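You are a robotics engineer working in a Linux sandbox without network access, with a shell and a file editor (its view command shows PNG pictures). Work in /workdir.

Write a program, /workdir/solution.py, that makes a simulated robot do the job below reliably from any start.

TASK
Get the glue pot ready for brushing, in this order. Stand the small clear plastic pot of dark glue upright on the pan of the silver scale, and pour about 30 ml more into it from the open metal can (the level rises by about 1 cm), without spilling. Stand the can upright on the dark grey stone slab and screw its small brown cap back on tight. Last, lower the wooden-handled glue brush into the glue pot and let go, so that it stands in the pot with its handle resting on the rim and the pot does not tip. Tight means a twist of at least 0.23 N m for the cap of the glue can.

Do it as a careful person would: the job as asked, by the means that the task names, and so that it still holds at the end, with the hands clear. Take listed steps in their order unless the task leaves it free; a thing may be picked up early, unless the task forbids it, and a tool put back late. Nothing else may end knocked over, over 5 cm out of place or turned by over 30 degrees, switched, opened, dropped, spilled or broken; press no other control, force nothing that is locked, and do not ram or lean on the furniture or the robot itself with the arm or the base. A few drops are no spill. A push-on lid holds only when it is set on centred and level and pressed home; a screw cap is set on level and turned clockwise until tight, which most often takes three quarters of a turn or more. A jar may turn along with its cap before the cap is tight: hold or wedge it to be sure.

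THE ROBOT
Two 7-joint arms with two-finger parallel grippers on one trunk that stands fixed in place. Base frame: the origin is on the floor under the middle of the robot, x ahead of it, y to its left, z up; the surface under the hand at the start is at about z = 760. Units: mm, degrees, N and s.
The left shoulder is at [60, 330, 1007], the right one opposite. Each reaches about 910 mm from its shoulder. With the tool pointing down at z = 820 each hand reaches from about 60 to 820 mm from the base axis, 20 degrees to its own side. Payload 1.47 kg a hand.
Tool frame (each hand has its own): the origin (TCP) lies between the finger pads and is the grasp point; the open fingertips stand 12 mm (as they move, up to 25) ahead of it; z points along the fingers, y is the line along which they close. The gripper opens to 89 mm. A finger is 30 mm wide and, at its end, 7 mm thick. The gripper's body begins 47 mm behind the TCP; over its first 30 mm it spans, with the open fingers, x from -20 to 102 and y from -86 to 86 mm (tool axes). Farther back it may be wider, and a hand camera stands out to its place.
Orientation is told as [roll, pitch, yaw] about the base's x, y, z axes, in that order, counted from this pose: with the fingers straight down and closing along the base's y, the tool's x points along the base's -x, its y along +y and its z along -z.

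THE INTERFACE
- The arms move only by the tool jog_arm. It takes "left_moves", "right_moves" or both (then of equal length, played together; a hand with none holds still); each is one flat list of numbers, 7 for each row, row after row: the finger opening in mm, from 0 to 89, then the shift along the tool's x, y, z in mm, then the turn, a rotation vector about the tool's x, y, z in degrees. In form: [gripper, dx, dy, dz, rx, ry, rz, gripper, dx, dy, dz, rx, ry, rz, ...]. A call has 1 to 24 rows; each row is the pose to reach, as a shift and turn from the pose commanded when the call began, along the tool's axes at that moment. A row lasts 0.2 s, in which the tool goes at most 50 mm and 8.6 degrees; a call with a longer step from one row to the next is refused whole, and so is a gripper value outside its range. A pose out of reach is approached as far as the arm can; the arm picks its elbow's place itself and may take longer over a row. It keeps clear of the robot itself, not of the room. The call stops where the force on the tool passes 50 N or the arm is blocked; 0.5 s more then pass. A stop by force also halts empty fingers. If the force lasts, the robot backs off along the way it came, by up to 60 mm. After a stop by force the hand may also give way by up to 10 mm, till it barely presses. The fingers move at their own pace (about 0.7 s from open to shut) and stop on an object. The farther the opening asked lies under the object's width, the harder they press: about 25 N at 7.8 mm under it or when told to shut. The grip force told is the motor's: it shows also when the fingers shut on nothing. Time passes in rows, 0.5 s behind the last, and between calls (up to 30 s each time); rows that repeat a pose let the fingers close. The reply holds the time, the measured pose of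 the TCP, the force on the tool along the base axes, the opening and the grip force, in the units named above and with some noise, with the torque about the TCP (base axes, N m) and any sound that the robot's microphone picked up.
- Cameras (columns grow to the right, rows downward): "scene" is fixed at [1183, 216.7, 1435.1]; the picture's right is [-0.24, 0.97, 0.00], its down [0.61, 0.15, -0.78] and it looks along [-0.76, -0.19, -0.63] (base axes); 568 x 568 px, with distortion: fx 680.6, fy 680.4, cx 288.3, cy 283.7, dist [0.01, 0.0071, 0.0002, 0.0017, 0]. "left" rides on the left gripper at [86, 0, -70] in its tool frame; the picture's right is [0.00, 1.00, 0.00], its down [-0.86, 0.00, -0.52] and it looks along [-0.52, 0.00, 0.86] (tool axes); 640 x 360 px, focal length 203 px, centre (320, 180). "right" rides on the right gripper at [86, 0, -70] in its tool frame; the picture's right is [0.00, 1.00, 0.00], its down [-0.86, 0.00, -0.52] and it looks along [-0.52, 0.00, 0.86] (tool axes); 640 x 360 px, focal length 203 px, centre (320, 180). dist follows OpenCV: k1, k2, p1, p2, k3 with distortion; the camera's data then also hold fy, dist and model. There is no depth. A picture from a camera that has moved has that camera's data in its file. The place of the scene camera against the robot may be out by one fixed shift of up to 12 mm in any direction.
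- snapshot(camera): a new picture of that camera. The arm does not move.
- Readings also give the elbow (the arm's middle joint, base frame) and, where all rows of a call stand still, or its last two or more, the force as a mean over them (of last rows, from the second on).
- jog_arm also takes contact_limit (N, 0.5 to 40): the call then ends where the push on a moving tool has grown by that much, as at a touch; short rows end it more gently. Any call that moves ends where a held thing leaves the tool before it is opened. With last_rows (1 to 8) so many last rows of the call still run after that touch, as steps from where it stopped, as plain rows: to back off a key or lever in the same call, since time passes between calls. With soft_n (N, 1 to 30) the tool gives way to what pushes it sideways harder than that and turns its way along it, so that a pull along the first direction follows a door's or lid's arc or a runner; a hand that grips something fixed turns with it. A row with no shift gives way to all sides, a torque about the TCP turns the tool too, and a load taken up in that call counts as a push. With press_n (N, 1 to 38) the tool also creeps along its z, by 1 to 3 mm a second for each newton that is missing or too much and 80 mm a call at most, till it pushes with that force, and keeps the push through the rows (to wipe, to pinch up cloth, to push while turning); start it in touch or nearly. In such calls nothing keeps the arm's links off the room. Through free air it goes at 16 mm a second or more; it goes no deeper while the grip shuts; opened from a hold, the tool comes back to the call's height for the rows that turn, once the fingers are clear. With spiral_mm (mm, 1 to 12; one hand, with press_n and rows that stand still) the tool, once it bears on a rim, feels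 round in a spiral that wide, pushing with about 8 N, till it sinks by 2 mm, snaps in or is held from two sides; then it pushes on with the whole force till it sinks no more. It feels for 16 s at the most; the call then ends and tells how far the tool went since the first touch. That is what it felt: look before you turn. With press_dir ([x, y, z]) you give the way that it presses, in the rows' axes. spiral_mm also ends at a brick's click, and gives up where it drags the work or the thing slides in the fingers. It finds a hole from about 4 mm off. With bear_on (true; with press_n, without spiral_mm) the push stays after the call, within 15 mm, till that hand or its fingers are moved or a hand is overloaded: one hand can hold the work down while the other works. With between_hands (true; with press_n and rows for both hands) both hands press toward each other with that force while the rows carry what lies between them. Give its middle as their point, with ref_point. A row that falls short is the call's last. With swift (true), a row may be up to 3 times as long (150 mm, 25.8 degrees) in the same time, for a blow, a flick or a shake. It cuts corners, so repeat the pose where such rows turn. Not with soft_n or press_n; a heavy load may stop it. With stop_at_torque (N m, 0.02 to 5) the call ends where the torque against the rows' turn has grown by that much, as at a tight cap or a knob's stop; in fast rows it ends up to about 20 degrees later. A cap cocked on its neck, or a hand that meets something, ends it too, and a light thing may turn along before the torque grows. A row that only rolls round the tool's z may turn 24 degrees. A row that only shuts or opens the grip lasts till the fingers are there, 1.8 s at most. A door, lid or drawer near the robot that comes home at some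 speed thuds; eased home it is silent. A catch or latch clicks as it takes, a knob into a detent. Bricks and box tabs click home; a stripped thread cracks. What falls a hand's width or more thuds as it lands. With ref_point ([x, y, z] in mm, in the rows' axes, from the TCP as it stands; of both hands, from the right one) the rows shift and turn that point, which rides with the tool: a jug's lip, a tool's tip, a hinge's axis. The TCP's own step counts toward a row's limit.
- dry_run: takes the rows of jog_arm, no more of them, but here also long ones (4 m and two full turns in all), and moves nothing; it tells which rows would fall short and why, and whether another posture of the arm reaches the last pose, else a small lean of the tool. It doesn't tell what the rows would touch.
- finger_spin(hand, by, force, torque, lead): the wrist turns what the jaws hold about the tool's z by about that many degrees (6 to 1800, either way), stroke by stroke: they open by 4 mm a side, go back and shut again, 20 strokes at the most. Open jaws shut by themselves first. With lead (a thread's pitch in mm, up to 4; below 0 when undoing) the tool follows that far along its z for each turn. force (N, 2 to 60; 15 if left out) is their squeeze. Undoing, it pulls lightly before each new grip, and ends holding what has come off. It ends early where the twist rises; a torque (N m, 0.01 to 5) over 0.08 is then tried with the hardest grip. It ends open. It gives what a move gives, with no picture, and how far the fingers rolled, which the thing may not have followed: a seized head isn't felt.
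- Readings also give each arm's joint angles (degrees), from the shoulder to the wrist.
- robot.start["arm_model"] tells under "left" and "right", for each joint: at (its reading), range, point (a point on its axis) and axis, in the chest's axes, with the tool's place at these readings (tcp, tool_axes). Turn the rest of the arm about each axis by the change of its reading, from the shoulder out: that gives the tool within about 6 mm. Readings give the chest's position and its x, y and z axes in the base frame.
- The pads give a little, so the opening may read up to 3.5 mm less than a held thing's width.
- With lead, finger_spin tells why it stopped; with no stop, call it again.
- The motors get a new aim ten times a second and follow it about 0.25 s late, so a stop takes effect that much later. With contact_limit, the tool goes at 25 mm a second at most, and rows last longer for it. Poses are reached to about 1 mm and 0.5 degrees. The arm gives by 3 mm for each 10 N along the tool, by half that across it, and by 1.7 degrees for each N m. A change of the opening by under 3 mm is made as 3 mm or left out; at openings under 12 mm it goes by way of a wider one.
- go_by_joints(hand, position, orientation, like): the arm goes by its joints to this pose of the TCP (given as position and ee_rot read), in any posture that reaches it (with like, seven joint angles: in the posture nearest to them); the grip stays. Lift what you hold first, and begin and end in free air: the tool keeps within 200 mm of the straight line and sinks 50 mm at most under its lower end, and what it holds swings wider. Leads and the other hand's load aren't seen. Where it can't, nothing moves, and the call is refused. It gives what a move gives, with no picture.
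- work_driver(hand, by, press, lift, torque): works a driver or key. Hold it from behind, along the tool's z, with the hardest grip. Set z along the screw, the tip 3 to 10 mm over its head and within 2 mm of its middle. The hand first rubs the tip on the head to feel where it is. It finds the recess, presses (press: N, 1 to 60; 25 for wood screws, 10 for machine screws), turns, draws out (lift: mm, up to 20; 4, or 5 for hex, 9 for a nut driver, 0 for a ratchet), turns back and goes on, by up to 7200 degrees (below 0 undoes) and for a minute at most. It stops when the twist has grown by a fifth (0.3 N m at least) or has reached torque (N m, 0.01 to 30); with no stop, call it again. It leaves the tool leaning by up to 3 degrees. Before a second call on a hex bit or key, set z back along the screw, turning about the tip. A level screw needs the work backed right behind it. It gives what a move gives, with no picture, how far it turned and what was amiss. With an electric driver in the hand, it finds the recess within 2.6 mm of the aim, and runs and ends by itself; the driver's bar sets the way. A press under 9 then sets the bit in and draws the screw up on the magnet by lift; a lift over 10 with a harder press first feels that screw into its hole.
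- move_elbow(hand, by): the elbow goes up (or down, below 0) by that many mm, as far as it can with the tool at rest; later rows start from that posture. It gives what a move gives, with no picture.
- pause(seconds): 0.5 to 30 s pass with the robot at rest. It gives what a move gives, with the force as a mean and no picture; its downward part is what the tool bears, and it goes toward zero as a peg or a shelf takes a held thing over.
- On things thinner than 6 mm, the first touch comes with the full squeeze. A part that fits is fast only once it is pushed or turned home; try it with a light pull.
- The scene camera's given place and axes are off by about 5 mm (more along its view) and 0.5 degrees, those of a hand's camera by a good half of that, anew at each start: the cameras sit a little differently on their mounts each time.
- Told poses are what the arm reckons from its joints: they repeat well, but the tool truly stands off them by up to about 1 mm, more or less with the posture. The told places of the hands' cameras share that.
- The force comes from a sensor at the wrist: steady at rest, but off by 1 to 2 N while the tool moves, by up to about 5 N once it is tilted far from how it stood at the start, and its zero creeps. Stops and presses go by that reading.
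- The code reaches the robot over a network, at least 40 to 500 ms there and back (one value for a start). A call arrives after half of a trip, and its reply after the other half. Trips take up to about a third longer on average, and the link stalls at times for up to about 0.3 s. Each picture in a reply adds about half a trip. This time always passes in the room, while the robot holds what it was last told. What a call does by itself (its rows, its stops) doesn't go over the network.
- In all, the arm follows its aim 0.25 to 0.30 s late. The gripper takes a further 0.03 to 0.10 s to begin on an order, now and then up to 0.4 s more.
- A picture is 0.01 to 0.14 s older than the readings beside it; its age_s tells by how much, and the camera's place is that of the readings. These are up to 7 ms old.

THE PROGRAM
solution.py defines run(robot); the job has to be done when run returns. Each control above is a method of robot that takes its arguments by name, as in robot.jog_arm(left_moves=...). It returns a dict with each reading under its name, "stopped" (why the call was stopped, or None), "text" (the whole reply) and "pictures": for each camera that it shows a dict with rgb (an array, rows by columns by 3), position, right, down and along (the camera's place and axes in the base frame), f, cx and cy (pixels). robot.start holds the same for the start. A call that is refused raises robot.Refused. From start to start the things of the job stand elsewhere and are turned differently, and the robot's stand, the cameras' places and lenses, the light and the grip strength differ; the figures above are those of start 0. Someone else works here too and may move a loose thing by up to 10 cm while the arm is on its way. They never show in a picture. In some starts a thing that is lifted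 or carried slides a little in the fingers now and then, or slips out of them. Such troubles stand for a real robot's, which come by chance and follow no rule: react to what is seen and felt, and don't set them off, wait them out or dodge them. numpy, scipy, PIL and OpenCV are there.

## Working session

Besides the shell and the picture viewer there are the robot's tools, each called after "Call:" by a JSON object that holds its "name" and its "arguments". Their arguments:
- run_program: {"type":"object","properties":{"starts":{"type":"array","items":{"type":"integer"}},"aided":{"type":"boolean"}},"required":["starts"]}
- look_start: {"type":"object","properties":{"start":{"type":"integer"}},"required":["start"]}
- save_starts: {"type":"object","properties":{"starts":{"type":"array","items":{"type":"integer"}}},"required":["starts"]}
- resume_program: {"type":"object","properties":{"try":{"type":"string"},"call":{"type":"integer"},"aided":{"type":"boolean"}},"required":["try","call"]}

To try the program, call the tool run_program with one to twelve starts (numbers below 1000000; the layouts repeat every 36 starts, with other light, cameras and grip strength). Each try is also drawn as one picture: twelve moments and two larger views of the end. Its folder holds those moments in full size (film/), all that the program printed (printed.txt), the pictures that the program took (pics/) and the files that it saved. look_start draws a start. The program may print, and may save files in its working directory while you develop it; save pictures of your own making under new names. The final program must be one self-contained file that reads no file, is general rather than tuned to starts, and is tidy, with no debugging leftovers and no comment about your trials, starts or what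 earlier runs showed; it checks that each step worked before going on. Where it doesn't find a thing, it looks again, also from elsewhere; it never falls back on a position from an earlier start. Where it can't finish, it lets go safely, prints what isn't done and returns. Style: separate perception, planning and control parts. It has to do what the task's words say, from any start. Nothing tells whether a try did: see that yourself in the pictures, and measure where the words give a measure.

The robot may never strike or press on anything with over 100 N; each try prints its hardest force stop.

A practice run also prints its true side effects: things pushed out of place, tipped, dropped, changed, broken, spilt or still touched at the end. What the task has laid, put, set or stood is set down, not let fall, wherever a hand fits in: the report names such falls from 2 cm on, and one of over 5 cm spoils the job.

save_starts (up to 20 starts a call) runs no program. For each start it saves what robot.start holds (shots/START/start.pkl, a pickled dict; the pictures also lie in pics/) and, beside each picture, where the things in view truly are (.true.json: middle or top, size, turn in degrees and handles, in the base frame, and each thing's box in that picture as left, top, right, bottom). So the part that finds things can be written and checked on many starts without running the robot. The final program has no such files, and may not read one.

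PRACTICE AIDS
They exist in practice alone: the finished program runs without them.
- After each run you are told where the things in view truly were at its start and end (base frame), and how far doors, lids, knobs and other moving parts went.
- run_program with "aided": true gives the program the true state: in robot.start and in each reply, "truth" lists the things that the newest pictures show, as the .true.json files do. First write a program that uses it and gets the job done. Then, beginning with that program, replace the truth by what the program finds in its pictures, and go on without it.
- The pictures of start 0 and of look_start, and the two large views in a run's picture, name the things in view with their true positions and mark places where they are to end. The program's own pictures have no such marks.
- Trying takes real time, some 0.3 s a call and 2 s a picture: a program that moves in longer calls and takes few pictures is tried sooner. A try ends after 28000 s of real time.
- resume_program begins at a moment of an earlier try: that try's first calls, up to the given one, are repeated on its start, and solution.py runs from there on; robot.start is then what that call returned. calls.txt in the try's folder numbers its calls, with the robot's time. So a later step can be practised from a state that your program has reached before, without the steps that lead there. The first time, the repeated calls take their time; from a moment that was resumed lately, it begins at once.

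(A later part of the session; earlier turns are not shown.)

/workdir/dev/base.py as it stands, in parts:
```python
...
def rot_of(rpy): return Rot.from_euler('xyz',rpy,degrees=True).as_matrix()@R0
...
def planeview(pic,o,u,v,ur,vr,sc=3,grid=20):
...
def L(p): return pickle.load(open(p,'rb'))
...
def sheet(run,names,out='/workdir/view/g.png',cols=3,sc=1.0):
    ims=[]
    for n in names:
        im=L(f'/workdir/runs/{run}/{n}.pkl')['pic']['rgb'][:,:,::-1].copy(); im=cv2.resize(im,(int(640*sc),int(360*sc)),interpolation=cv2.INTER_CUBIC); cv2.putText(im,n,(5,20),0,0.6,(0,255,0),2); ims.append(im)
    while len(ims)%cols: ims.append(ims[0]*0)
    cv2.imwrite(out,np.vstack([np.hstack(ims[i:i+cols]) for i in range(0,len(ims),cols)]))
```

Call:
{"name": "run_program", "arguments": {"starts": [0,1], "aided": true}}

```text
start 0: the program ran to its end; ended at 122 s after 109 calls; force stops 0; side effects: glue can tipped; glue can is still touched; picture: runs/007_start0/film.png
truly, at the start (base frame, mm): glue pot middle [437.0, 177.0, 791.0], turned -174.0 degrees; glue scale pan top [618.0, 270.0, 778.0], turned -90.0 degrees; refill can of glue middle [471.0, -72.0, 843.0], turned -92.0 degrees; granite slab top [711.0, 21.0, 789.0], turned 45.0 degrees; glue brush middle [545.0, -180.0, 765.0], turned 90.0 degrees; glue pot top [437.0, 177.0, 764.0], turned -174.0 degrees; cap of the glue can middle [430.0, -180.0, 767.0], turned 90.0 degrees; glue scale tare button middle [514.0, 215.0, 779.0], slid to -0.0 (shut 0.0, open 2.0); lid of the glue pot middle [390.0, 330.0, 766.0], turned 90.0 degrees; blunt bone folder middle [630.0, -321.0, 763.0], turned 102.0 degrees; crepe rubber block middle [390.0, -430.0, 769.0], turned 90.0 degrees; granite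 slab middle [711.0, 21.0, 775.0], turned 45.0 degrees; glue scale middle [600.0, 270.0, 769.0], turned -90.0 degrees; nozzle cap of the new glue bottle middle [370.0, -550.0, 898.0], turned 90.0 degrees
truly, at the end (base frame, mm): glue pot middle [598.0, 250.0, 809.0], turned -174.0 degrees; glue scale pan top [618.0, 270.0, 778.0], turned -90.0 degrees; refill can of glue middle [563.0, 341.0, 889.0], turned -15.0 degrees; granite slab top [711.0, 21.0, 789.0], turned 45.0 degrees; glue brush middle [545.0, -180.0, 765.0], turned 90.0 degrees; glue pot top [598.0, 250.0, 782.0], turned -174.0 degrees; glue scale middle [600.0, 270.0, 769.0], turned -90.0 degrees; glue scale tare button middle [514.0, 215.0, 779.0], slid to -0.0 (shut 0.0, open 2.0); lid of the glue pot middle [390.0, 330.0, 766.0], turned 90.0 degrees; granite slab middle [711.0, 21.0, 775.0], turned 45.0 degrees; cap of the glue can middle [430.0, -180.0, 767.0], turned 90.0 degrees; steel star stamp middle [920.0, -31.0, 767.0], turned 90.0 degrees; blunt bone folder middle [630.0, -321.0, 763.0], turned 102.0 degrees
truly, parts that move: glue scale tare button slides from 0 (shut) to 2 (open) mm: -0 at the start, -0 to -0 on the way, -0 at the end
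 [559. 339. 888.] err [0. 0. 0.] 0.2 q [-41.5, 31.6, 62.1, 148.2, -132.2, 97.8, 75.2] F [-0.1, -0.2, -4.9] T [-0.05, -0.07, -0.01] gap 83.6 22.9 None t 67.1
LOOK 0 75 68.4 75
left at [559. 339. 888.] err [ 1. -0. -0.] 0.2 q [-40.9, 31.5, 61.6, 148.0, -132.0, 97.9, 73.5] F [0.1, 0.0, -5.1] T [-0.04, -0.09, -0.01] gap 83.6 23.6 None t 69.8
LOOK 1 77 71.1 77
corr 0.9975637406075905
left at [559. 339. 889.] err [ 1. -0. -1.] 0.2 q [-39.8, 31.6, 60.7, 148.0, -132.1, 98.8, 71.9] F [0.0, 0.0, -4.9] T [-0.04, -0.06, -0.01] gap 83.6 23.1 None t 72.8
LOOK 2 79 74.0 79
corr 0.9976903532801532
left at [559. 339. 890.] err [0. 0. 0.] 0.3 q [-38.9, 31.6, 59.9, 147.9, -132.1, 99.5, 70.5] F [-0.2, 0.1, -4.9] T [-0.04, -0.07, -0.06] gap 83.6 23.1 None t 75.5
LOOK 3 81 76.8 81
corr 0.9979944813694663
left at [559. 339. 890.] err [ 0.  0. -0.] 0.1 q [-38.4, 31.4, 59.4, 147.8, -132.0, 99.6, 68.7] F [-0.2, 0.3, -5.0] T [-0.02, -0.08, -0.06] gap 83.6 23.7 None t 78.4
LOOK 4 83 79.7 83
corr 0.9970074350722925
left at [559. 338. 890.] err [ 1. -0. -0.] 0.2 q [-37.2, 31.6, 58.5, 147.7, -132.1, 100.5, 67.2] F [-0.2, -0.1, -4.9] T [-0.03, -0.07, -0.02] gap 83.6 23.0 None t 81.4
LOOK 5 85 82.6 85
corr 0.9982355492251878
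left at [559. 339. 891.] err [ 0.  0. -0.] 0.3 q [-36.5, 31.5, 57.9, 147.6, -132.0, 100.7, 65.2] F [0.0, 0.0, -5.2] T [-0.01, -0.1, 0.0] gap 83.6 23.4 None t 84.1
LOOK 6 87 85.3 87
corr 0.9982853887185769
left at [559. 338. 892.] err [ 0. -0.  0.] 0.2 q [-35.5, 31.6, 57.1, 147.5, -132.0, 101.6, 63.6] F [0.1, -0.1, -5.0] T [-0.01, -0.08, 0.01] gap 83.6 23.7 None t 86.8
LOOK 7 89 88.0 89
corr 0.9984923190756128
left at [559. 337. 893.] err [ 0. -0.  0.] 0.2 q [-34.8, 31.5, 56.7, 147.4, -131.9, 102.0, 62.2] F [0.1, 0.1, -4.9] T [-0.01, -0.06, -0.02] gap 83.6 22.8 None t 89.5
LOOK 8 91 90.7 91
corr 0.4739594154719218
LOOK 9 91 92.8 91
LOOK 10 91 94.5 91
LOOK 11 91 96.2 91
LOOK 12 91 97.9 91
LOOK 13 91 99.6 91
LOOK 14 91 101.3 91
left at [559. 337. 894.] err [ 0.  0. -1.] 0.3 q [-34.4, 31.6, 56.3, 147.4, -132.0, 102.3, 61.5] F [-0.2, 0.0, -4.9] T [0.0, -0.07, -0.04] gap 83.6 23.5 None t 103.6
LOOK 15 92 104.8 92
LOOK 16 92 106.5 92
LOOK 17 92 108.2 92
LOOK 18 92 109.9 92
LOOK 19 92 111.5 92
LOOK 20 92 113.2 92
left at [558. 339. 890.] err [0. 0. 0.] 0.2 q [-39.7, 31.4, 60.7, 147.9, -131.7, 98.9, 71.2] F [0.0, 0.6, -4.2] T [-0.09, -0.01, -0.05] gap 83.6 22.9 None t 114.8
LOOK 21 80 116.0 80
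LOOK 22 80 117.7 80
LOOK 23 80 119.4 80
LOOK 24 80 121.1 80
real 317.27045607566833

start 1: the program ran to its end; ended at 158 s after 115 calls; force stops 0; side effects: glue can tipped; spilled 82 ml or g; glue can is still touched; something was spilt; picture: runs/007_start1/film.png
truly, at the start (base frame, mm): glue pot middle [477.0, 114.0, 791.0], turned 164.0 degrees; glue scale pan top [668.0, 220.0, 778.0], turned -90.0 degrees; refill can of glue middle [559.0, -71.0, 843.0], turned 103.0 degrees; granite slab top [774.0, -73.0, 789.0], turned 158.0 degrees; glue brush middle [595.0, -230.0, 765.0], turned 90.0 degrees; glue pot top [477.0, 114.0, 764.0], turned 164.0 degrees; cap of the glue can middle [480.0, -230.0, 767.0], turned 90.0 degrees; lid of the glue pot middle [440.0, 280.0, 766.0], turned 90.0 degrees; glue scale tare button middle [564.0, 165.0, 779.0], slid to -0.0 (shut 0.0, open 2.0); crepe rubber block middle [440.0, -480.0, 769.0], turned 90.0 degrees; nozzle cap of the new glue bottle middle [420.0, -600.0, 898.0], turned 90.0 degrees; blunt bone folder middle [680.0, -370.0, 763.0], turned 102.0 degrees; glue scale middle [650.0, 220.0, 769.0], turned -90.0 degrees; new glue bottle middle [420.0, -600.0, 819.0], turned 90.0 degrees
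truly, at the end (base frame, mm): glue pot middle [662.0, 220.0, 809.0], turned 148.0 degrees; glue scale pan top [668.0, 220.0, 778.0], turned -90.0 degrees; refill can of glue middle [593.0, 315.0, 888.0], turned 175.0 degrees; granite slab top [774.0, -73.0, 789.0], turned 158.0 degrees; glue brush middle [595.0, -230.0, 765.0], turned 90.0 degrees; glue pot top [662.0, 220.0, 782.0], turned 148.0 degrees; glue scale middle [650.0, 220.0, 769.0], turned -90.0 degrees; glue scale tare button middle [564.0, 165.0, 779.0], slid to -0.0 (shut 0.0, open 2.0); granite slab middle [774.0, -73.0, 775.0], turned 158.0 degrees; cap of the glue can middle [480.0, -230.0, 767.0], turned 90.0 degrees; steel star stamp middle [970.0, -81.0, 767.0], turned 90.0 degrees; blunt bone folder middle [680.0, -370.0, 763.0], turned 102.0 degrees
truly, parts that move: glue scale tare button slides from 0 (shut) to 2 (open) mm: -0 at the start, -0 to -0 on the way, -0 at the end
. 0.] 0.5 q [-18.6, 35.5, 48.6, 132.6, -122.2, 99.4, 68.9] F [-0.1, -0.1, -4.2] T [-0.14, -0.06, 0.0] gap 83.6 27.4 None t 85.7
LOOK 2 79 87.1 79
corr 0.9964923176754197
left at [603. 288. 890.] err [1. 2. 0.] 0.1 q [-18.0, 35.6, 48.1, 132.5, -122.3, 100.0, 67.6] F [0.3, -0.4, -4.2] T [-0.15, -0.06, 0.06] gap 83.6 27.6 None t 89.3
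LOOK 3 81 90.8 81
corr 0.9976699994230429
left at [603. 287. 890.] err [1. 1. 0.] 0.5 q [-17.1, 35.7, 47.5, 132.3, -122.2, 100.6, 65.5] F [-0.2, -0.1, -4.1] T [-0.16, -0.05, -0.02] gap 83.6 28.0 None t 92.9
LOOK 4 83 94.4 83
corr 0.9959307170658711
left at [603. 287. 891.] err [ 1.  1. -0.] 0.4 q [-16.6, 35.8, 47.0, 132.3, -122.3, 100.9, 63.9] F [0.0, -0.3, -4.1] T [-0.14, -0.06, 0.02] gap 83.6 28.0 None t 96.5
LOOK 5 85 98.1 85
corr 0.997419658470271
left at [603. 286. 891.] err [ 0.  1. -0.] 0.3 q [-15.9, 35.9, 46.4, 132.2, -122.4, 101.5, 62.4] F [0.0, -0.3, -4.4] T [-0.1, -0.08, 0.02] gap 83.6 27.8 None t 100.1
LOOK 6 87 101.6 87
corr 0.9984944153698307
left at [603. 285. 892.] err [0. 0. 0.] 0.2 q [-16.3, 36.6, 47.0, 132.1, -123.0, 102.4, 60.2] F [-0.2, -0.5, -4.0] T [-0.15, -0.04, 0.01] gap 83.6 27.9 None t 103.8
LOOK 7 89 105.3 89
corr 0.9987772142223634
left at [604. 285. 894.] err [1. 1. 0.] 0.4 q [-15.6, 36.5, 46.4, 132.0, -123.1, 102.9, 58.4] F [0.4, -0.2, -4.2] T [-0.15, -0.05, 0.05] gap 83.6 27.8 None t 107.4
LOOK 8 91 109.0 91
corr 0.9988334918030911
left at [604. 284. 896.] err [1. 0. 0.] 0.2 q [-15.3, 36.2, 46.2, 131.9, -122.9, 102.9, 56.5] F [0.1, -0.1, -4.3] T [-0.12, -0.07, 0.0] gap 83.6 28.3 None t 111.2
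LOOK 9 93 112.6 93
corr 0.9989627320173012
left at [604. 284. 898.] err [1. 0. 0.] 0.4 q [-14.6, 36.2, 45.6, 131.8, -123.1, 103.5, 54.6] F [0.3, -0.3, -4.0] T [-0.14, -0.03, 0.03] gap 83.6 27.9 None t 114.5
LOOK 10 95 116.1 95
corr 0.6407840136789111
LOOK 11 95 118.9 95
LOOK 12 95 121.1 95
LOOK 13 95 123.3 95
LOOK 14 95 125.6 95
LOOK 15 95 127.9 95
LOOK 16 95 130.0 95
left at [604. 284. 900.] err [1. 1. 1.] 0.4 q [-14.7, 35.7, 45.7, 131.9, -122.8, 102.9, 53.5] F [0.1, -0.4, -3.2] T [-0.09, -0.03, 0.04] gap 83.6 27.6 None t 133.2
LOOK 17 96 134.7 96
LOOK 18 96 136.9 96
LOOK 19 96 139.2 96
LOOK 20 96 141.3 96
LOOK 21 96 143.5 96
LOOK 22 96 145.7 96
left at [603. 287. 890.] err [ 1.  1. -0.] 0.4 q [-17.1, 35.8, 47.4, 132.4, -122.5, 100.8, 64.6] F [0.2, -0.7, -2.9] T [-0.13, -0.02, 0.1] gap 83.6 27.8 None t 147.8
LOOK 23 84 149.3 84
LOOK 24 84 151.5 84
LOOK 25 84 153.7 84
LOOK 26 84 155.9 84
real 812.7327518463135
```

```bash
cd /workdir; grep -v "^LOOK\|^corr" runs/007_start1/printed.txt | cut -c1-230 | head -36; python3 - <<E
import sys; sys.path.insert(0,'/workdir/dev')
from base import *
rows=[]
for r,c,ks in [('007_start0',[514,270,778.5],range(7,25)),('007_start1',[564,220,778.5],range(9,27))]:
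    ims=[planeview(L(f'runs/{r}/r_{k}.pkl')['pic'],c,[0,-1,0],[-1,0,0],(-50,50),(-20,20),sc=2,grid=0) for k in ks]
    rows+=[np.hstack(ims[:9]),np.hstack(ims[9:])]
sheet('007_start0','can1b can2 can5 pour0 pourA r_12'.split(),sc=600/640); a=cv2.imread('view/g.png')
sheet('007_start1','pot4 pot6 pot7 pourA pourB r_14'.split(),sc=600/640); b=cv2.imread('view/g.png')
cv2.imwrite('view/g.png',np.vstack([a,b]+rows))
for r in ['007_start0','007_start1']:
 for n in 'can4 can5 can6 pour0 pour45 pourA pourC'.split():
    d=L(f'runs/{r}/{n}.pkl'); p=np.array(d['last']['left_position']); R=rot_of(d['last']['left_ee_rot']); print(r,n,np.round(R.T@(np.array(d['truth']['refill can of glue']['centre'])-p),1),d['last']['left_finger_gap'],d['truth']['glue pot']['centre'])
E
```

```text
right at [ 380. -331. 1080.] err [-0. -1. -0.] 0.1 q [66.8, -49.3, -41.8, 124.7, -30.5, 95.2, -146.6] F [-0.2, 0.4, 0.0] T [-0.06, -0.02, 0.0] gap 88.7 0.0 None t 1.6
left at [478. 114. 901.] err [1. 0. 1.] 0.4 q [52.8, 5.3, -25.9, 122.6, 2.8, 53.0, -154.7] F [-0.2, -0.1, 0.7] T [0.01, -0.03, 0.0] gap 88.7 0.1 None t 3.8
left at [477. 114. 880.] err [ 0. -0. -0.] 0.1 q [52.3, 7.0, -25.4, 124.5, 3.9, 49.3, -155.5] F [-0.2, -0.1, 0.0] T [0.01, -0.03, 0.0] gap 88.7 0.2 None t 5.7
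left at [477. 114. 800.] err [ 0.  0. -0.] 0.1 q [51.8, 16.8, -24.5, 128.0, 11.4, 37.2, -160.9] F [-0.1, -0.3, 0.0] T [0.03, -0.01, 0.0] gap 88.7 0.1 None t 7.6
left at [477. 114. 800.] err [ 0.  0. -0.] 0.0 q [51.9, 16.8, -24.5, 128.0, 11.4, 37.2, -160.9] F [-0.1, -0.3, 0.1] T [0.04, -0.01, 0.0] gap 68.0 27.2 None t 9.8
left at [477. 114. 835.] err [-0.  0.  0.] 0.1 q [52.5, 12.0, -25.5, 127.1, 7.6, 42.3, -158.1] F [-0.3, -0.1, -1.3] T [0.01, -0.04, 0.0] gap 68.0 27.1 None t 11.4
left at [648. 199. 835.] err [ 0. -1.  0.] 0.2 q [27.4, 34.8, -18.3, 92.8, 12.8, 54.5, -175.5] F [-0.2, -0.4, -0.7] T [0.05, -0.04, 0.0] gap 68.0 27.6 None t 14.8
left at [649. 200. 818.] err [1. 0. 6.] 0.0 q [26.9, 36.2, -17.7, 93.5, 13.1, 52.3, -175.7] F [0.0, -0.1, 0.0] T [0.04, -0.03, 0.0] gap 68.0 27.6 stopped in row 8 (left hand): the force on the tool changed by as much as was asked;
left at [648. 200. 817.] err [-0. -0. -0.] 0.0 q [26.9, 36.2, -17.7, 93.5, 13.1, 52.3, -175.6] F [-0.1, -0.3, 0.0] T [0.05, -0.01, 0.0] gap 88.7 0.1 None t 20.9
left at [627. 199. 921.] err [-1. -1.  1.] 0.1 q [28.1, 24.6, -18.2, 93.4, 8.4, 63.2, -172.3] F [-0.4, -0.2, 0.1] T [0.01, -0.05, 0.0] gap 88.7 0.1 None t 22.6
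left at [ 449.  150. 1050.] err [-1.  0.  0.] 0.2 q [37.4, -10.2, -11.4, 113.9, -2.2, 75.9, -153.3] F [-0.2, -0.2, 0.1] T [0.02, -0.02, 0.01] gap 88.7 0.1 None t 25.7
{'n': np.int64(22), 'cl': np.float64(70.23468315248067), 'mg': np.float64(31.142343918302885), 'gaz': np.float64(-5.427881129266694), 'paz': np.float64(25.694979147194772), 'saz': np.float64(2.105094458737277), 'az0': np.float64(-
left joints [-27.2, 33.9, 97.3, 130.8, -117.2, 81.0, 118.0] [ -27.   36.   97.  131. -118.   83.  117.] [-0. -0.  0.] None 33.7
left at [476. -63. 930.] err [ 0.  0. -0.] 0.1 q [-10.2, 39.0, 76.1, 133.6, -127.0, 85.9, 130.5] F [-0.1, 0.0, -0.2] T [0.02, -0.02, 0.0] gap 88.7 0.0 None t 36.2
left at [485. -63. 855.] err [-0.  1. -0.] 0.1 q [-1.0, 48.0, 63.5, 131.2, -135.7, 90.2, 135.6] F [0.1, 0.1, -0.5] T [0.0, -0.05, -0.01] gap 88.7 0.0 None t 38.4
left at [520. -68. 840.] err [-0. -1. -0.] 0.1 q [0.1, 51.0, 59.1, 125.8, -139.6, 86.7, 134.5] F [-0.1, 0.1, -0.4] T [0.0, -0.05, -0.02] gap 88.7 0.1 None t 40.8
left at [554. -70. 840.] err [-1.  0. -0.] 0.1 q [-0.2, 52.3, 57.1, 120.8, -141.8, 82.5, 132.5] F [-0.8, -0.1, -0.8] T [0.01, -0.06, 0.0] gap 88.7 0.2 None t 44.2
{'name': 'refill can of glue', 'centre': [559.0, -71.0, 843.0], 'size': [86.0, 86.0, 166.0], 'yaw': 103.0, 'tilt': 0, 'foot_top_z': [760.0, 926.0]}
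[-0.67, 0.03, -1.01]
left at [555. -70. 840.] err [-0.  0.  0.] 0.3 q [-0.2, 52.3, 57.0, 120.8, -142.0, 82.6, 132.6] F [-0.4, -0.2, -0.2] T [0.0, 0.08, 0.02] gap 85.2 27.7 None t 48.9
left at [555. -72. 892.] err [-0. -1.  2.] 0.4 q [-4.7, 46.9, 63.0, 122.1, -137.4, 79.9, 129.0] F [0.3, -1.6, 0.6] T [0.03, 0.01, 0.05] gap 83.6 17.5 None t 51.4
[0.72, -1.84, 2.45]
{'name': 'refill can of glue', 'centre': [552.0, -71.0, 843.0], 'size': [86.0, 86.0, 166.0], 'yaw': 97.0, 'tilt': 0, 'foot_top_z': [760.0, 926.0]}
left at [556. -70. 970.] err [ 0.  0. -0.] 0.3 q [-12.4, 38.7, 72.5, 122.0, -129.2, 74.6, 122.9] F [0.7, 0.0, -5.1] T [0.0, -0.15, 0.0] gap 83.6 27.8 None t 55.9
left at [598. 294. 944.] err [-0. -0.  0.] 0.2 q [-66.0, 21.2, 85.5, 142.3, -127.5, 66.4, 137.5] F [-0.2, -0.1, -4.4] T [0.05, -0.05, 0.0] gap 83.6 27.6 None t 59.9
left at [605. 288. 911.] err [ 4. -0. 12.] 1.6 q [-46.1, 28.1, 69.1, 139.6, -128.1, 78.4, 125.7] F [-0.1, 1.7, 17.8] T [-0.03, -0.16, 0.01] gap 84.0 27.4 None t 62.9
left at [607. 274. 903.] err [ 2. -8.  4.] 1.9 q [-38.0, 30.2, 64.6, 136.8, -124.5, 82.6, 111.8] F [4.1, -5.4, 23.7] T [-0.83, -0.29, 0.04] gap 87.2 27.9 None t 65.2
right at [594.  40. 888.] err [-0.  0. -0.] 0.1 q [64.0, 49.8, -48.1, 71.3, 36.3, 74.0, -163.1] F [-0.3, 0.1, -0.3] T [-0.01, -0.05, -0.01] gap 0.0 22.2 None t 69.4
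left at [601. 280. 866.] err [ -8.   8. -17.] 2.7 q [-27.0, 36.3, 55.4, 134.4, -123.3, 91.5, 97.2] F [0.2, 0.0, -4.0] T [-0.12, -0.07, 0.0] gap 83.6 28.0 None t 73.1
left at [605. 282. 881.] err [1. 1. 0.] 0.3 q [-24.0, 36.0, 53.4, 133.1, -122.8, 95.3, 85.4] F [0.1, -0.1, -4.5] T [-0.12, -0.1, 0.01] gap 83.6 28.0 None t 75.9
left at [603. 286. 889.] err [1. 0. 0.] 0.2 q [-19.7, 35.5, 49.7, 132.7, -122.2, 98.6, 72.6] F [0.2, -0.7, -4.0] T [-0.17, -0.05, 0.07] gap 83.6 27.4 None t 78.9
left at [603. 286. 889.] err [1. 0. 0.] 0.4 q [-19.2, 35.4, 49.3, 132.6, -122.0, 98.8, 70.5] F [-0.2, -0.4, -4.4] T [-0.13, -0.09, 0.01] gap 83.6 27.9 None t 82.2
left at [603. 288. 889.] err [1. 1. 0.] 0.5 q [-18.6, 35.5, 48.6, 132.6, -122.2, 99.4, 68.9] F [-0.1, -0.1, -4.2] T [-0.14, -0.06, 0.0] gap 83.6 27.4 None t 85.7
left at [603. 288. 890.] err [1. 2. 0.] 0.1 q [-18.0, 35.6, 48.1, 132.5, -122.3, 100.0, 67.6] F [0.3, -0.4, -4.2] T [-0.15, -0.06, 0.06] gap 83.6 27.6 None t 89.3
left at [603. 287. 890.] err [1. 1. 0.] 0.5 q [-17.1, 35.7, 47.5, 132.3, -122.2, 100.6, 65.5] F [-0.2, -0.1, -4.1] T [-0.16, -0.05, -0.02] gap 83.6 28.0 None t 92.9
left at [603. 287. 891.] err [ 1.  1. -0.] 0.4 q [-16.6, 35.8, 47.0, 132.3, -122.3, 100.9, 63.9] F [0.0, -0.3, -4.1] T [-0.14, -0.06, 0.02] gap 83.6 28.0 None t 96.5
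007_start0 can4 [ 4.5 -1.   4.3] 88.8 [598.0, 250.0, 809.0]
007_start0 can5 [ 4.2 -0.2  4.4] 84.4 [598.0, 250.0, 809.0]
007_start0 can6 [ 3.7 -0.5  4.2] 84.4 [598.0, 250.0, 809.0]
007_start0 pour0 [1.3 0.2 5.3] 83.6 [598.0, 250.0, 809.0]
007_start0 pour45 [ 2.4 -0.5  5.4] 83.6 [598.0, 250.0, 809.0]
007_start0 pourA [1.4 0.4 5. ] 83.6 [598.0, 250.0, 809.0]
007_start0 pourC [1.5 0.5 4.7] 83.6 [598.0, 250.0, 809.0]
007_start1 can4 [4.4 0.3 3.8] 88.7 [648.0, 200.0, 809.0]
007_start1 can5 [3.8 0.4 3.6] 85.2 [648.0, 200.0, 809.0]
007_start1 can6 [-47.7  -0.3   9.4] 83.6 [648.0, 200.0, 809.0]
007_start1 pour0 [-48.6  -0.9   9.5] 83.6 [662.0, 212.0, 809.0]
007_start1 pour45 [-27.3  -1.   12.6] 83.6 [662.0, 220.0, 809.0]
007_start1 pourA [-28.4   0.   11. ] 83.6 [662.0, 220.0, 809.0]
007_start1 pourC [-28.3  -0.1  10.9] 83.6 [662.0, 220.0, 809.0]
```

View /workdir/view/g.png

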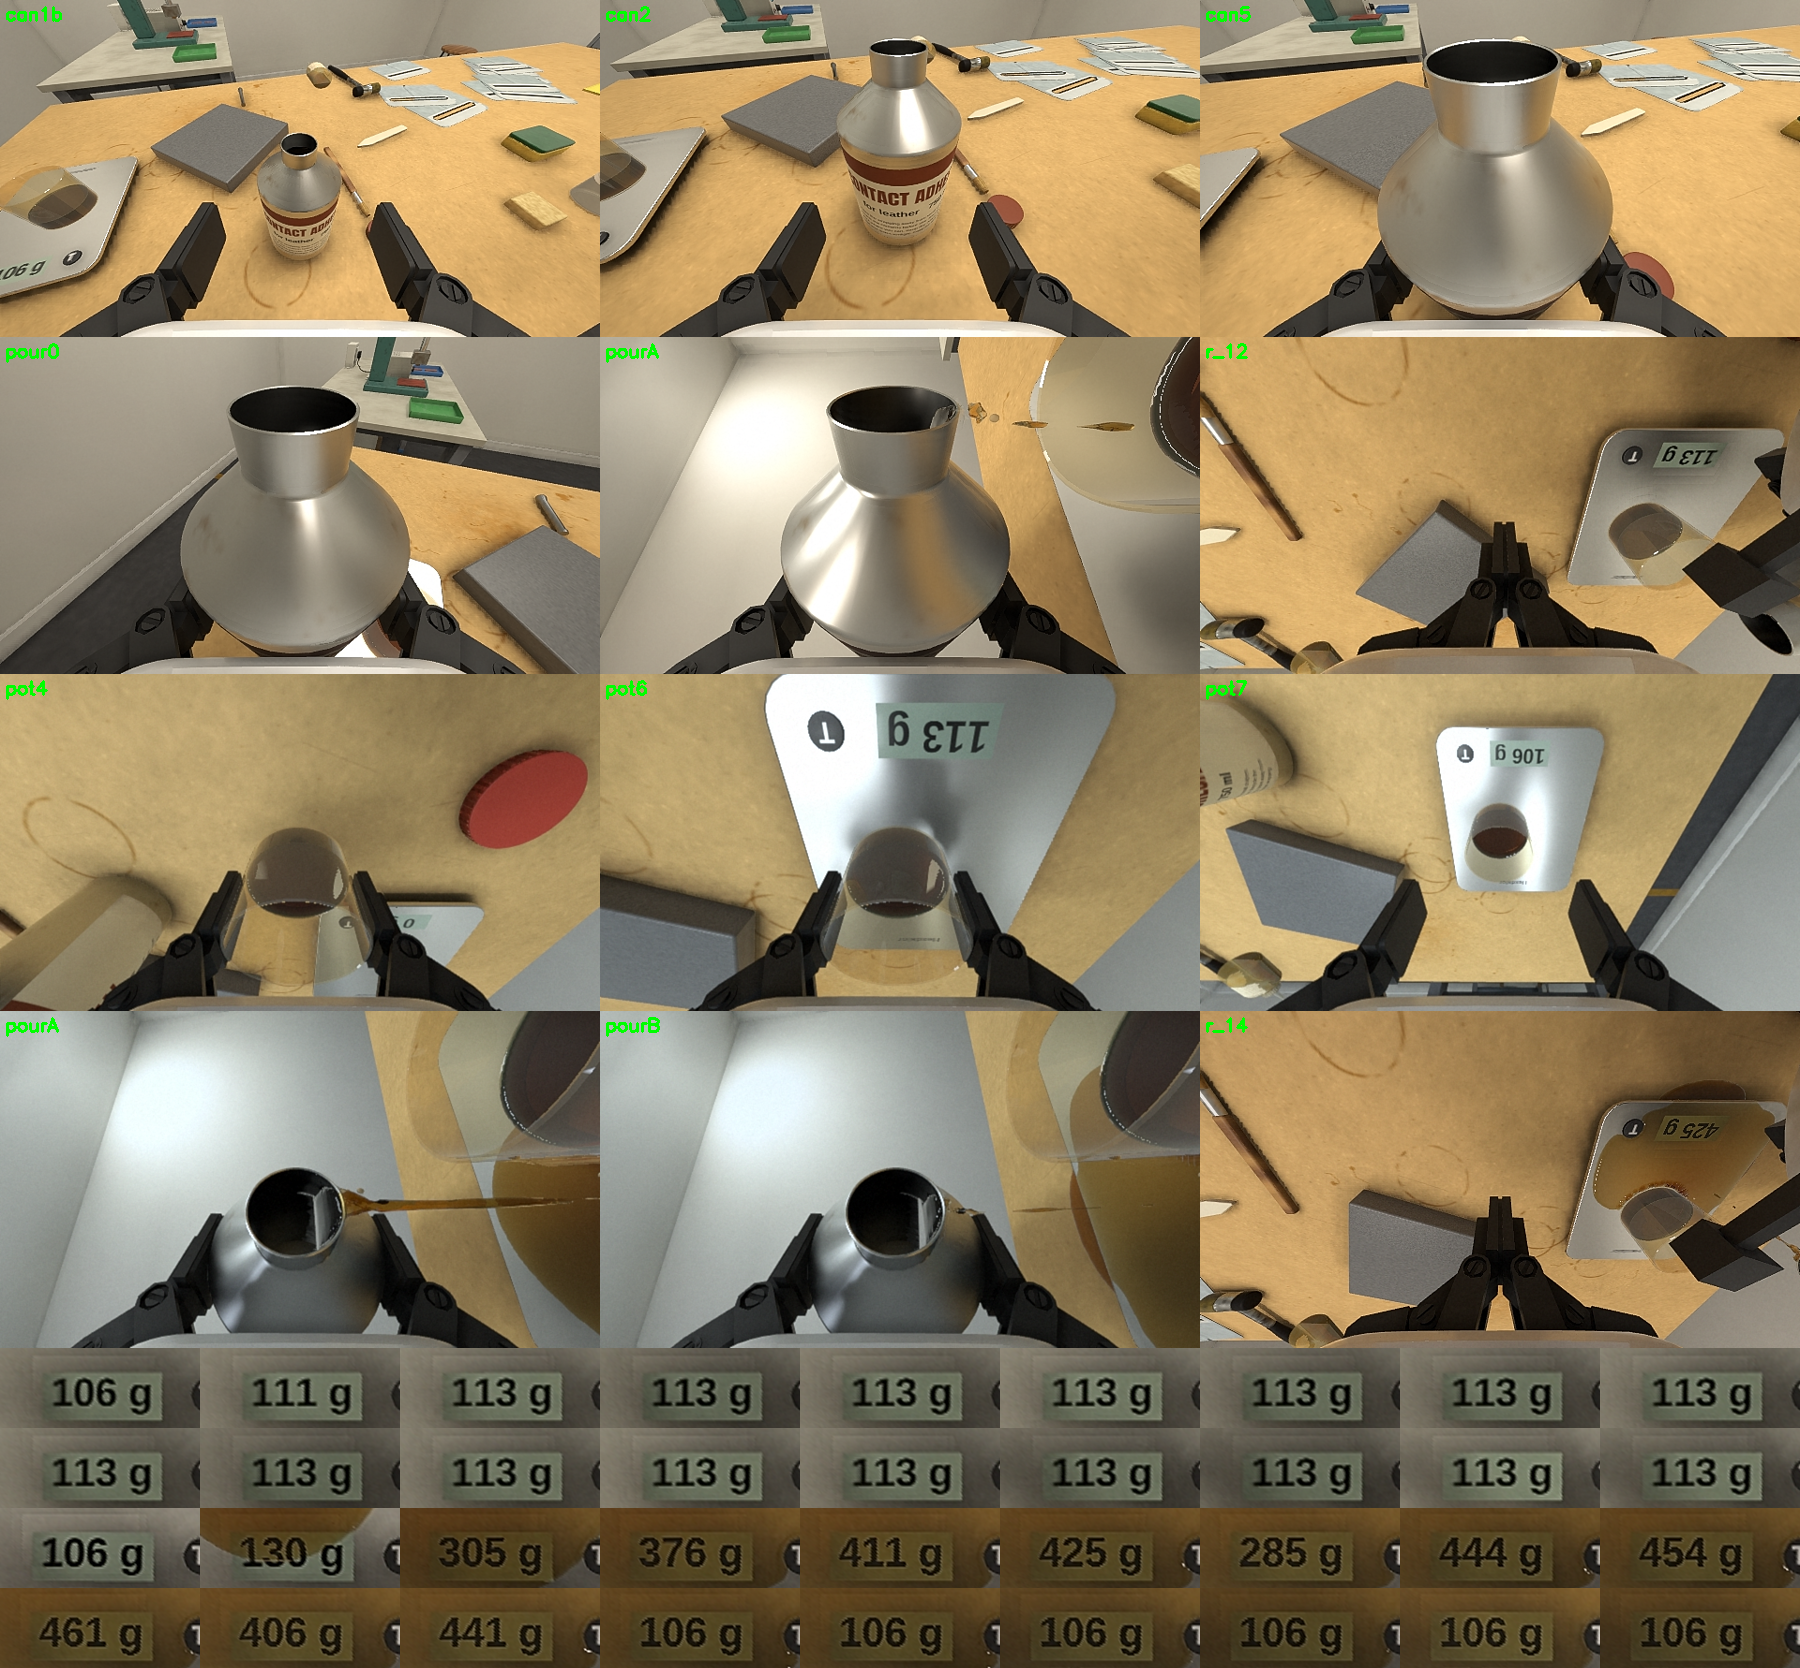

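```bash
cd /workdir && ls && ls dev runs && cat dev/base.py dev/ctl.py && cat solution.py
```

```text
dev
pics
runs
shots
solution.py
start0
view
dev:
__pycache__
base.py
ctl.py
plan0.py
search1.py
search2.py
summ.py

runs:
003_start0
004_start0
005_start0
006_start0
007_start0
007_start1
import numpy as np, cv2, pickle, json
from scipy.spatial.transform import Rotation as Rot
R0=np.diag([-1.,1.,-1.])
def rot_of(rpy): return Rot.from_euler('xyz',rpy,degrees=True).as_matrix()@R0
def rpy_of(R): return Rot.from_matrix(R@R0).as_euler('xyz',degrees=True)
def rv(axis,deg):
    a=np.array(axis,float); return Rot.from_rotvec(a/np.linalg.norm(a)*np.radians(deg)).as_matrix()
def tool(az,tilt,roll=0):
    "tilt from straight down toward azimuth az; camera on the upper side when roll=0"
    return rv([0,0,1],az)@rv([0,1,0],-tilt)@R0@rv([0,0,1],180+roll)
class Kin:
    def __init__(s,m,chest):
        s.q0=np.array(m['at']); s.rng=np.array(m['range']); s.P=np.array(m['point'])+chest; s.A=np.array(m['axis']); s.A/=np.linalg.norm(s.A,axis=1)[:,None]
        s.tcp=np.array(m['tcp'])+chest; s.R=np.array(m['tool_axes']).T
    def fk(s,q):
        R=np.eye(3); t=np.zeros(3); P=[];A=[]
        for i in range(7):
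            P.append(R@s.P[i]+t); A.append(R@s.A[i])
            r=Rot.from_rotvec(s.A[i]*np.radians(q[i]-s.q0[i])).as_matrix()
            t=t+R@(s.P[i]-r@s.P[i]); R=R@r
        return R@s.tcp+t,R@s.R,np.array(P),np.array(A)
    def ik(s,p,R,q,it=60):
        q=np.array(q,float)
        for k in range(it):
            pp,RR,P,A=s.fk(q)
            e=np.r_[p-pp,200*Rot.from_matrix(R@RR.T).as_rotvec()]
            if np.linalg.norm(e)<0.3: break
            J=np.vstack([np.cross(A,pp-P).T,200*A.T])
            dq=np.degrees(J.T@np.linalg.solve(J@J.T+100*np.eye(6),e))
            dq*=min(1,15/np.abs(dq).max())
            q=np.clip(q+dq,s.rng[:,0],s.rng[:,1])
        return q,np.linalg.norm(e)
def proj(pic,X):
    X=np.asarray(X,float); d=X-pic['position']; z=d@pic['along']; x=d@pic['right']/z; y=d@pic['down']/z
    if 'dist' in pic and pic['dist'] is not None:
        k1,k2,p1,p2,k3=pic['dist']; r2=x*x+y*y; g=1+k1*r2+k2*r2*r2+k3*r2**3
        x,y=x*g+2*p1*x*y+p2*(r2+2*x*x),y*g+p1*(r2+2*y*y)+2*p2*x*y
    return np.stack([pic['f']*x+pic['cx'],pic.get('fy',pic['f'])*y+pic['cy']],-1)
def planeview(pic,o,u,v,ur,vr,sc=3,grid=20):
    U,V=np.meshgrid(np.arange(ur[0],ur[1],1/sc),np.arange(vr[0],vr[1],1/sc))
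    m=proj(pic,np.array(o)+U[...,None]*np.array(u)+V[...,None]*np.array(v)).astype(np.float32)
    im=cv2.remap(pic['rgb'][:,:,::-1].copy(),m[...,0],m[...,1],cv2.INTER_CUBIC)
    if grid:
        ov=im.copy()
        for a in range(int(np.ceil(ur[0]/grid))*grid,int(ur[1]),grid):
            x=int((a-ur[0])*sc); cv2.line(ov,(x,0),(x,im.shape[0]),(0,255,0),1); cv2.putText(im,str(a),(x+1,10),0,0.35,(0,0,255),1); cv2.putText(ov,str(a),(x+1,10),0,0.35,(0,0,255),1)
        for a in range(int(np.ceil(vr[0]/grid))*grid,int(vr[1]),grid):
            y=int((a-vr[0])*sc); cv2.line(ov,(0,y),(im.shape[1],y),(0,255,0),1); cv2.putText(im,str(a),(1,y-2),0,0.35,(0,0,255),1); cv2.putText(ov,str(a),(1,y-2),0,0.35,(0,0,255),1)
        im=cv2.addWeighted(im,0.7,ov,0.3,0)
    return im
def L(p): return pickle.load(open(p,'rb'))
def track(K,q,p,R,n=20):
    p0,Ra,_,_=K.fk(q); w=Rot.from_matrix(Ra.T@R).as_rotvec()
    for i in range(1,n+1):
        q,e=K.ik(p0+(np.array(p)-p0)*i/n,Ra@Rot.from_rotvec(w*i/n).as_matrix(),q)
    return q,e
def hv(az): return np.array([np.cos(np.radians(az)),np.sin(np.radians(az)),0])
UP=np.array([0,0,1.])
def sheet(run,names,out='/workdir/view/g.png',cols=3,sc=1.0):
    ims=[]
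    for n in names:
        im=L(f'/workdir/runs/{run}/{n}.pkl')['pic']['rgb'][:,:,::-1].copy(); im=cv2.resize(im,(int(640*sc),int(360*sc)),interpolation=cv2.INTER_CUBIC); cv2.putText(im,n,(5,20),0,0.6,(0,255,0),2); ims.append(im)
    while len(ims)%cols: ims.append(ims[0]*0)
    cv2.imwrite(out,np.vstack([np.hstack(ims[i:i+cols]) for i in range(0,len(ims),cols)]))
from base import *
import time
class Bot:
    def __init__(s,robot):
        s.r=robot; s.last=dict(robot.start); s.grip={h:89. if robot.start[h+'_finger_gap']>85 else max(0,robot.start[h+'_finger_gap']-9) for h in('left','right')}
        s.truth={}; s.upd(robot.start); s.aim={h:s.pose(h) for h in('left','right')}
    def upd(s,o):
        s.last.update(o); s.o=o
        for t in o.get('truth',[]) if isinstance(o.get('truth',[]),list) else o['truth'].get('things',[]):
            s.truth[t['name']+('_top' if 'top' in t else '')]=t
        return o
    def pose(s,h): return np.array(s.last[h+'_position']),rot_of(s.last[h+'_ee_rot'])
    def move(s,h,p=None,R=None,grip=None,step=40,turn=8,hold=0,**kw):
        for _ in range(12):
            p0,Ra=s.aim[h]; pt=p0 if p is None else np.array(p,float); Rt=Ra if R is None else R
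            if grip is not None: s.grip[h]=grip
            d=Ra.T@(pt-p0); w=Rot.from_matrix(Ra.T@Rt).as_rotvec(degrees=True)
            n=max(1,int(np.ceil(max(np.linalg.norm(d)/step,np.linalg.norm(w)/turn))))
            rows=[]
            for i in range(min(n+hold,24)):
                f=min(1,(i+1)/n); rows+=[s.grip[h],*(d*f),*(w*f)]
            o=s.upd(s.r.jog_arm(**{h+'_moves':[float(x) for x in rows]},**kw))
            f=min(1,24/n); s.aim[h]=(p0+f*(pt-p0),Ra@Rot.from_rotvec(w*f,degrees=True).as_matrix())
            if o['stopped'] or np.linalg.norm(s.aim[h][0]-s.pose(h)[0])>6: s.aim[h]=s.pose(h)
            if o['stopped'] or n<=24: break
        pp,RR=s.pose(h)
        print(h,'at',pp,'err',np.round(pp-pt,1),round(np.degrees(Rot.from_matrix(RR.T@Rt).magnitude()),1),'q',s.last[h+'_joint angles'],'F',s.last[h+'_contact_force'],'T',s.last[h+'_ft_torque'],'gap',s.last[h+'_finger_gap'],s.last[h+'_gripper_force'],o['stopped'],'t',o['t'])
        return o
    def snap(s,c,name=None):
        o=s.upd(s.r.snapshot(camera=c)); pic=o['pictures'][c]
        if name: pickle.dump(dict(pic=pic,last={k:v for k,v in s.last.items() if k!='pictures'},truth=dict(s.truth)),open(name+'.pkl','wb'))
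        return pic
    def joints(s,h,p,R,like):
        o=s.upd(s.r.go_by_joints(hand=h,position=[float(x) for x in p],orientation=[float(x) for x in rpy_of(R)],like=[float(x) for x in like])); s.aim[h]=(np.array(p,float),R)
        print(h,'joints',s.last[h+'_joint angles'],np.round(like),np.round(s.pose(h)[0]-p,1),o['stopped'],o['t'])
    def wait(s,t): return s.upd(s.r.pause(seconds=t))
import sys,os,warnings
warnings.simplefilter('ignore')
sys.path.insert(0,'/workdir/dev')
from ctl import *
from search2 import search,pourpose,Arm
def run(robot):
    t0=time.time()
    b=Bot(robot); T=b.truth
    pot=np.array(T['glue pot']['centre']); pan=np.array(T['glue scale pan_top']['top']); can=np.array(T['refill can of glue']['centre']); can[2]=760
    D=tool(0,0,180)
    b.move('right',[380,-330,1080],D)
    b.move('left',[pot[0],pot[1],900],D); b.snap('left','pot1'); pot=np.array(T['glue pot']['centre'])
    b.move('left',[pot[0],pot[1],880],D)
    b.move('left',[pot[0],pot[1],800],D,step=20)
    b.move('left',grip=60,hold=3)
    b.move('left',[pot[0],pot[1],835],D,step=15); b.snap('left','pot4')
    tp=pan+[-20,-20,0]
    b.move('left',[tp[0],tp[1],835],D,step=25); b.snap('left','pot5')
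    b.move('left',[tp[0],tp[1],812],D,step=3,contact_limit=3); b.snap('left','pot6')
    b.move('left',grip=89,hold=3)
    b.move('left',[tp[0]-20,tp[1],920],D); b.snap('left','pot7'); tp=np.array(T['glue pot']['centre']); tp[2]=778
    b.move('left',[450,150,1050],D); b.snap('left','pot9'); can=np.array(T['refill can of glue']['centre']); can[2]=760
    arm=Arm(robot.start['arm_model']['left'],np.array(robot.start['chest position']))
    r=search(arm,can,pan,np.array(T['granite slab_top']['top']),T['granite slab_top']['yaw'],N=200); print(r)
    a=hv(r['gaz']); R=tool(r['gaz'],75); g=can+80*UP-4*a
    q,_=arm.ik((g-80*a+200*UP)[None],R[None],r['q0'][None],20)
    b.joints('left',g-80*a+200*UP,R,q[0]); b.snap('left','can1')
    b.move('left',g-80*a+90*UP,R); b.snap('left','can1b')
    b.move('left',g-70*a+15*UP,R); b.snap('left','can2')
    can=np.array(T['refill can of glue']['centre']); can[2]=760; g=can+80*UP-4*a
    b.move('left',g-35*a,R,step=15); b.snap('left','can3')
    b.move('left',g,R,step=5,contact_limit=5); b.snap('left','can4'); print(T['refill can of glue'])
    print(b.wait(1)['left_mean force'])
    b.move('left',grip=0,hold=3); b.snap('left','can5')
    b.move('left',g+50*UP,R,step=15); b.snap('left','can6'); print(b.wait(1)['left_mean force']); print(T['refill can of glue'])
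    pp=lambda t:[x[0] for x in pourpose(tp,[r['paz']],t)]
    p,R=pp(0)
    b.move('left',g+130*UP,step=25)
    b.move('left',p+UP*40,R,step=25,turn=4); b.snap('left','pour0')
    b.move('left',*pp(15),step=15,turn=3)
    b.move('left',*pp(30),step=15,turn=3)
    disp=pan+[-104,0,0]
    b.move('right',disp+[30,-180,110],D,grip=0); b.snap('right','r30')
    b.move('left',*pp(45),step=15,turn=3); b.snap('left','pour45')
    b.move('left',*pp(60),step=15,turn=3); b.snap('left','pour60')
    k=0
    def look(t):
        nonlocal k
        b.wait(0.5); pic=b.snap('right',f'r_{k}'); print('LOOK',k,t,b.last['t'],T['refill can of glue']['tilt']); k+=1
        g=planeview(pic,disp+[0,0,.5],[0,-1,0],[-1,0,0],(-25,25),(-8,8),sc=1,grid=0).mean(2); return (g-g.mean())/g.std()
    t=75; b.move('left',*pp(t),step=15,turn=3); ref=look(t)
    while t<110:
        t+=2; b.move('left',*pp(t),step=10,turn=2); g=look(t); c=(g*ref).mean(); print('corr',c); ref=g
        if c<0.93: break
    b.snap('left','pourA')
    for i in range(6): look(t)
    b.snap('left','pourB'); b.snap('scene')
    t+=1; b.move('left',*pp(t),step=10,turn=2)
    for i in range(6): look(t)
    b.move('left',*pp(t-12),step=15,turn=6)
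    for i in range(4): look(t-12)
    b.snap('left','pourC'); print('real',time.time()-t0)
```

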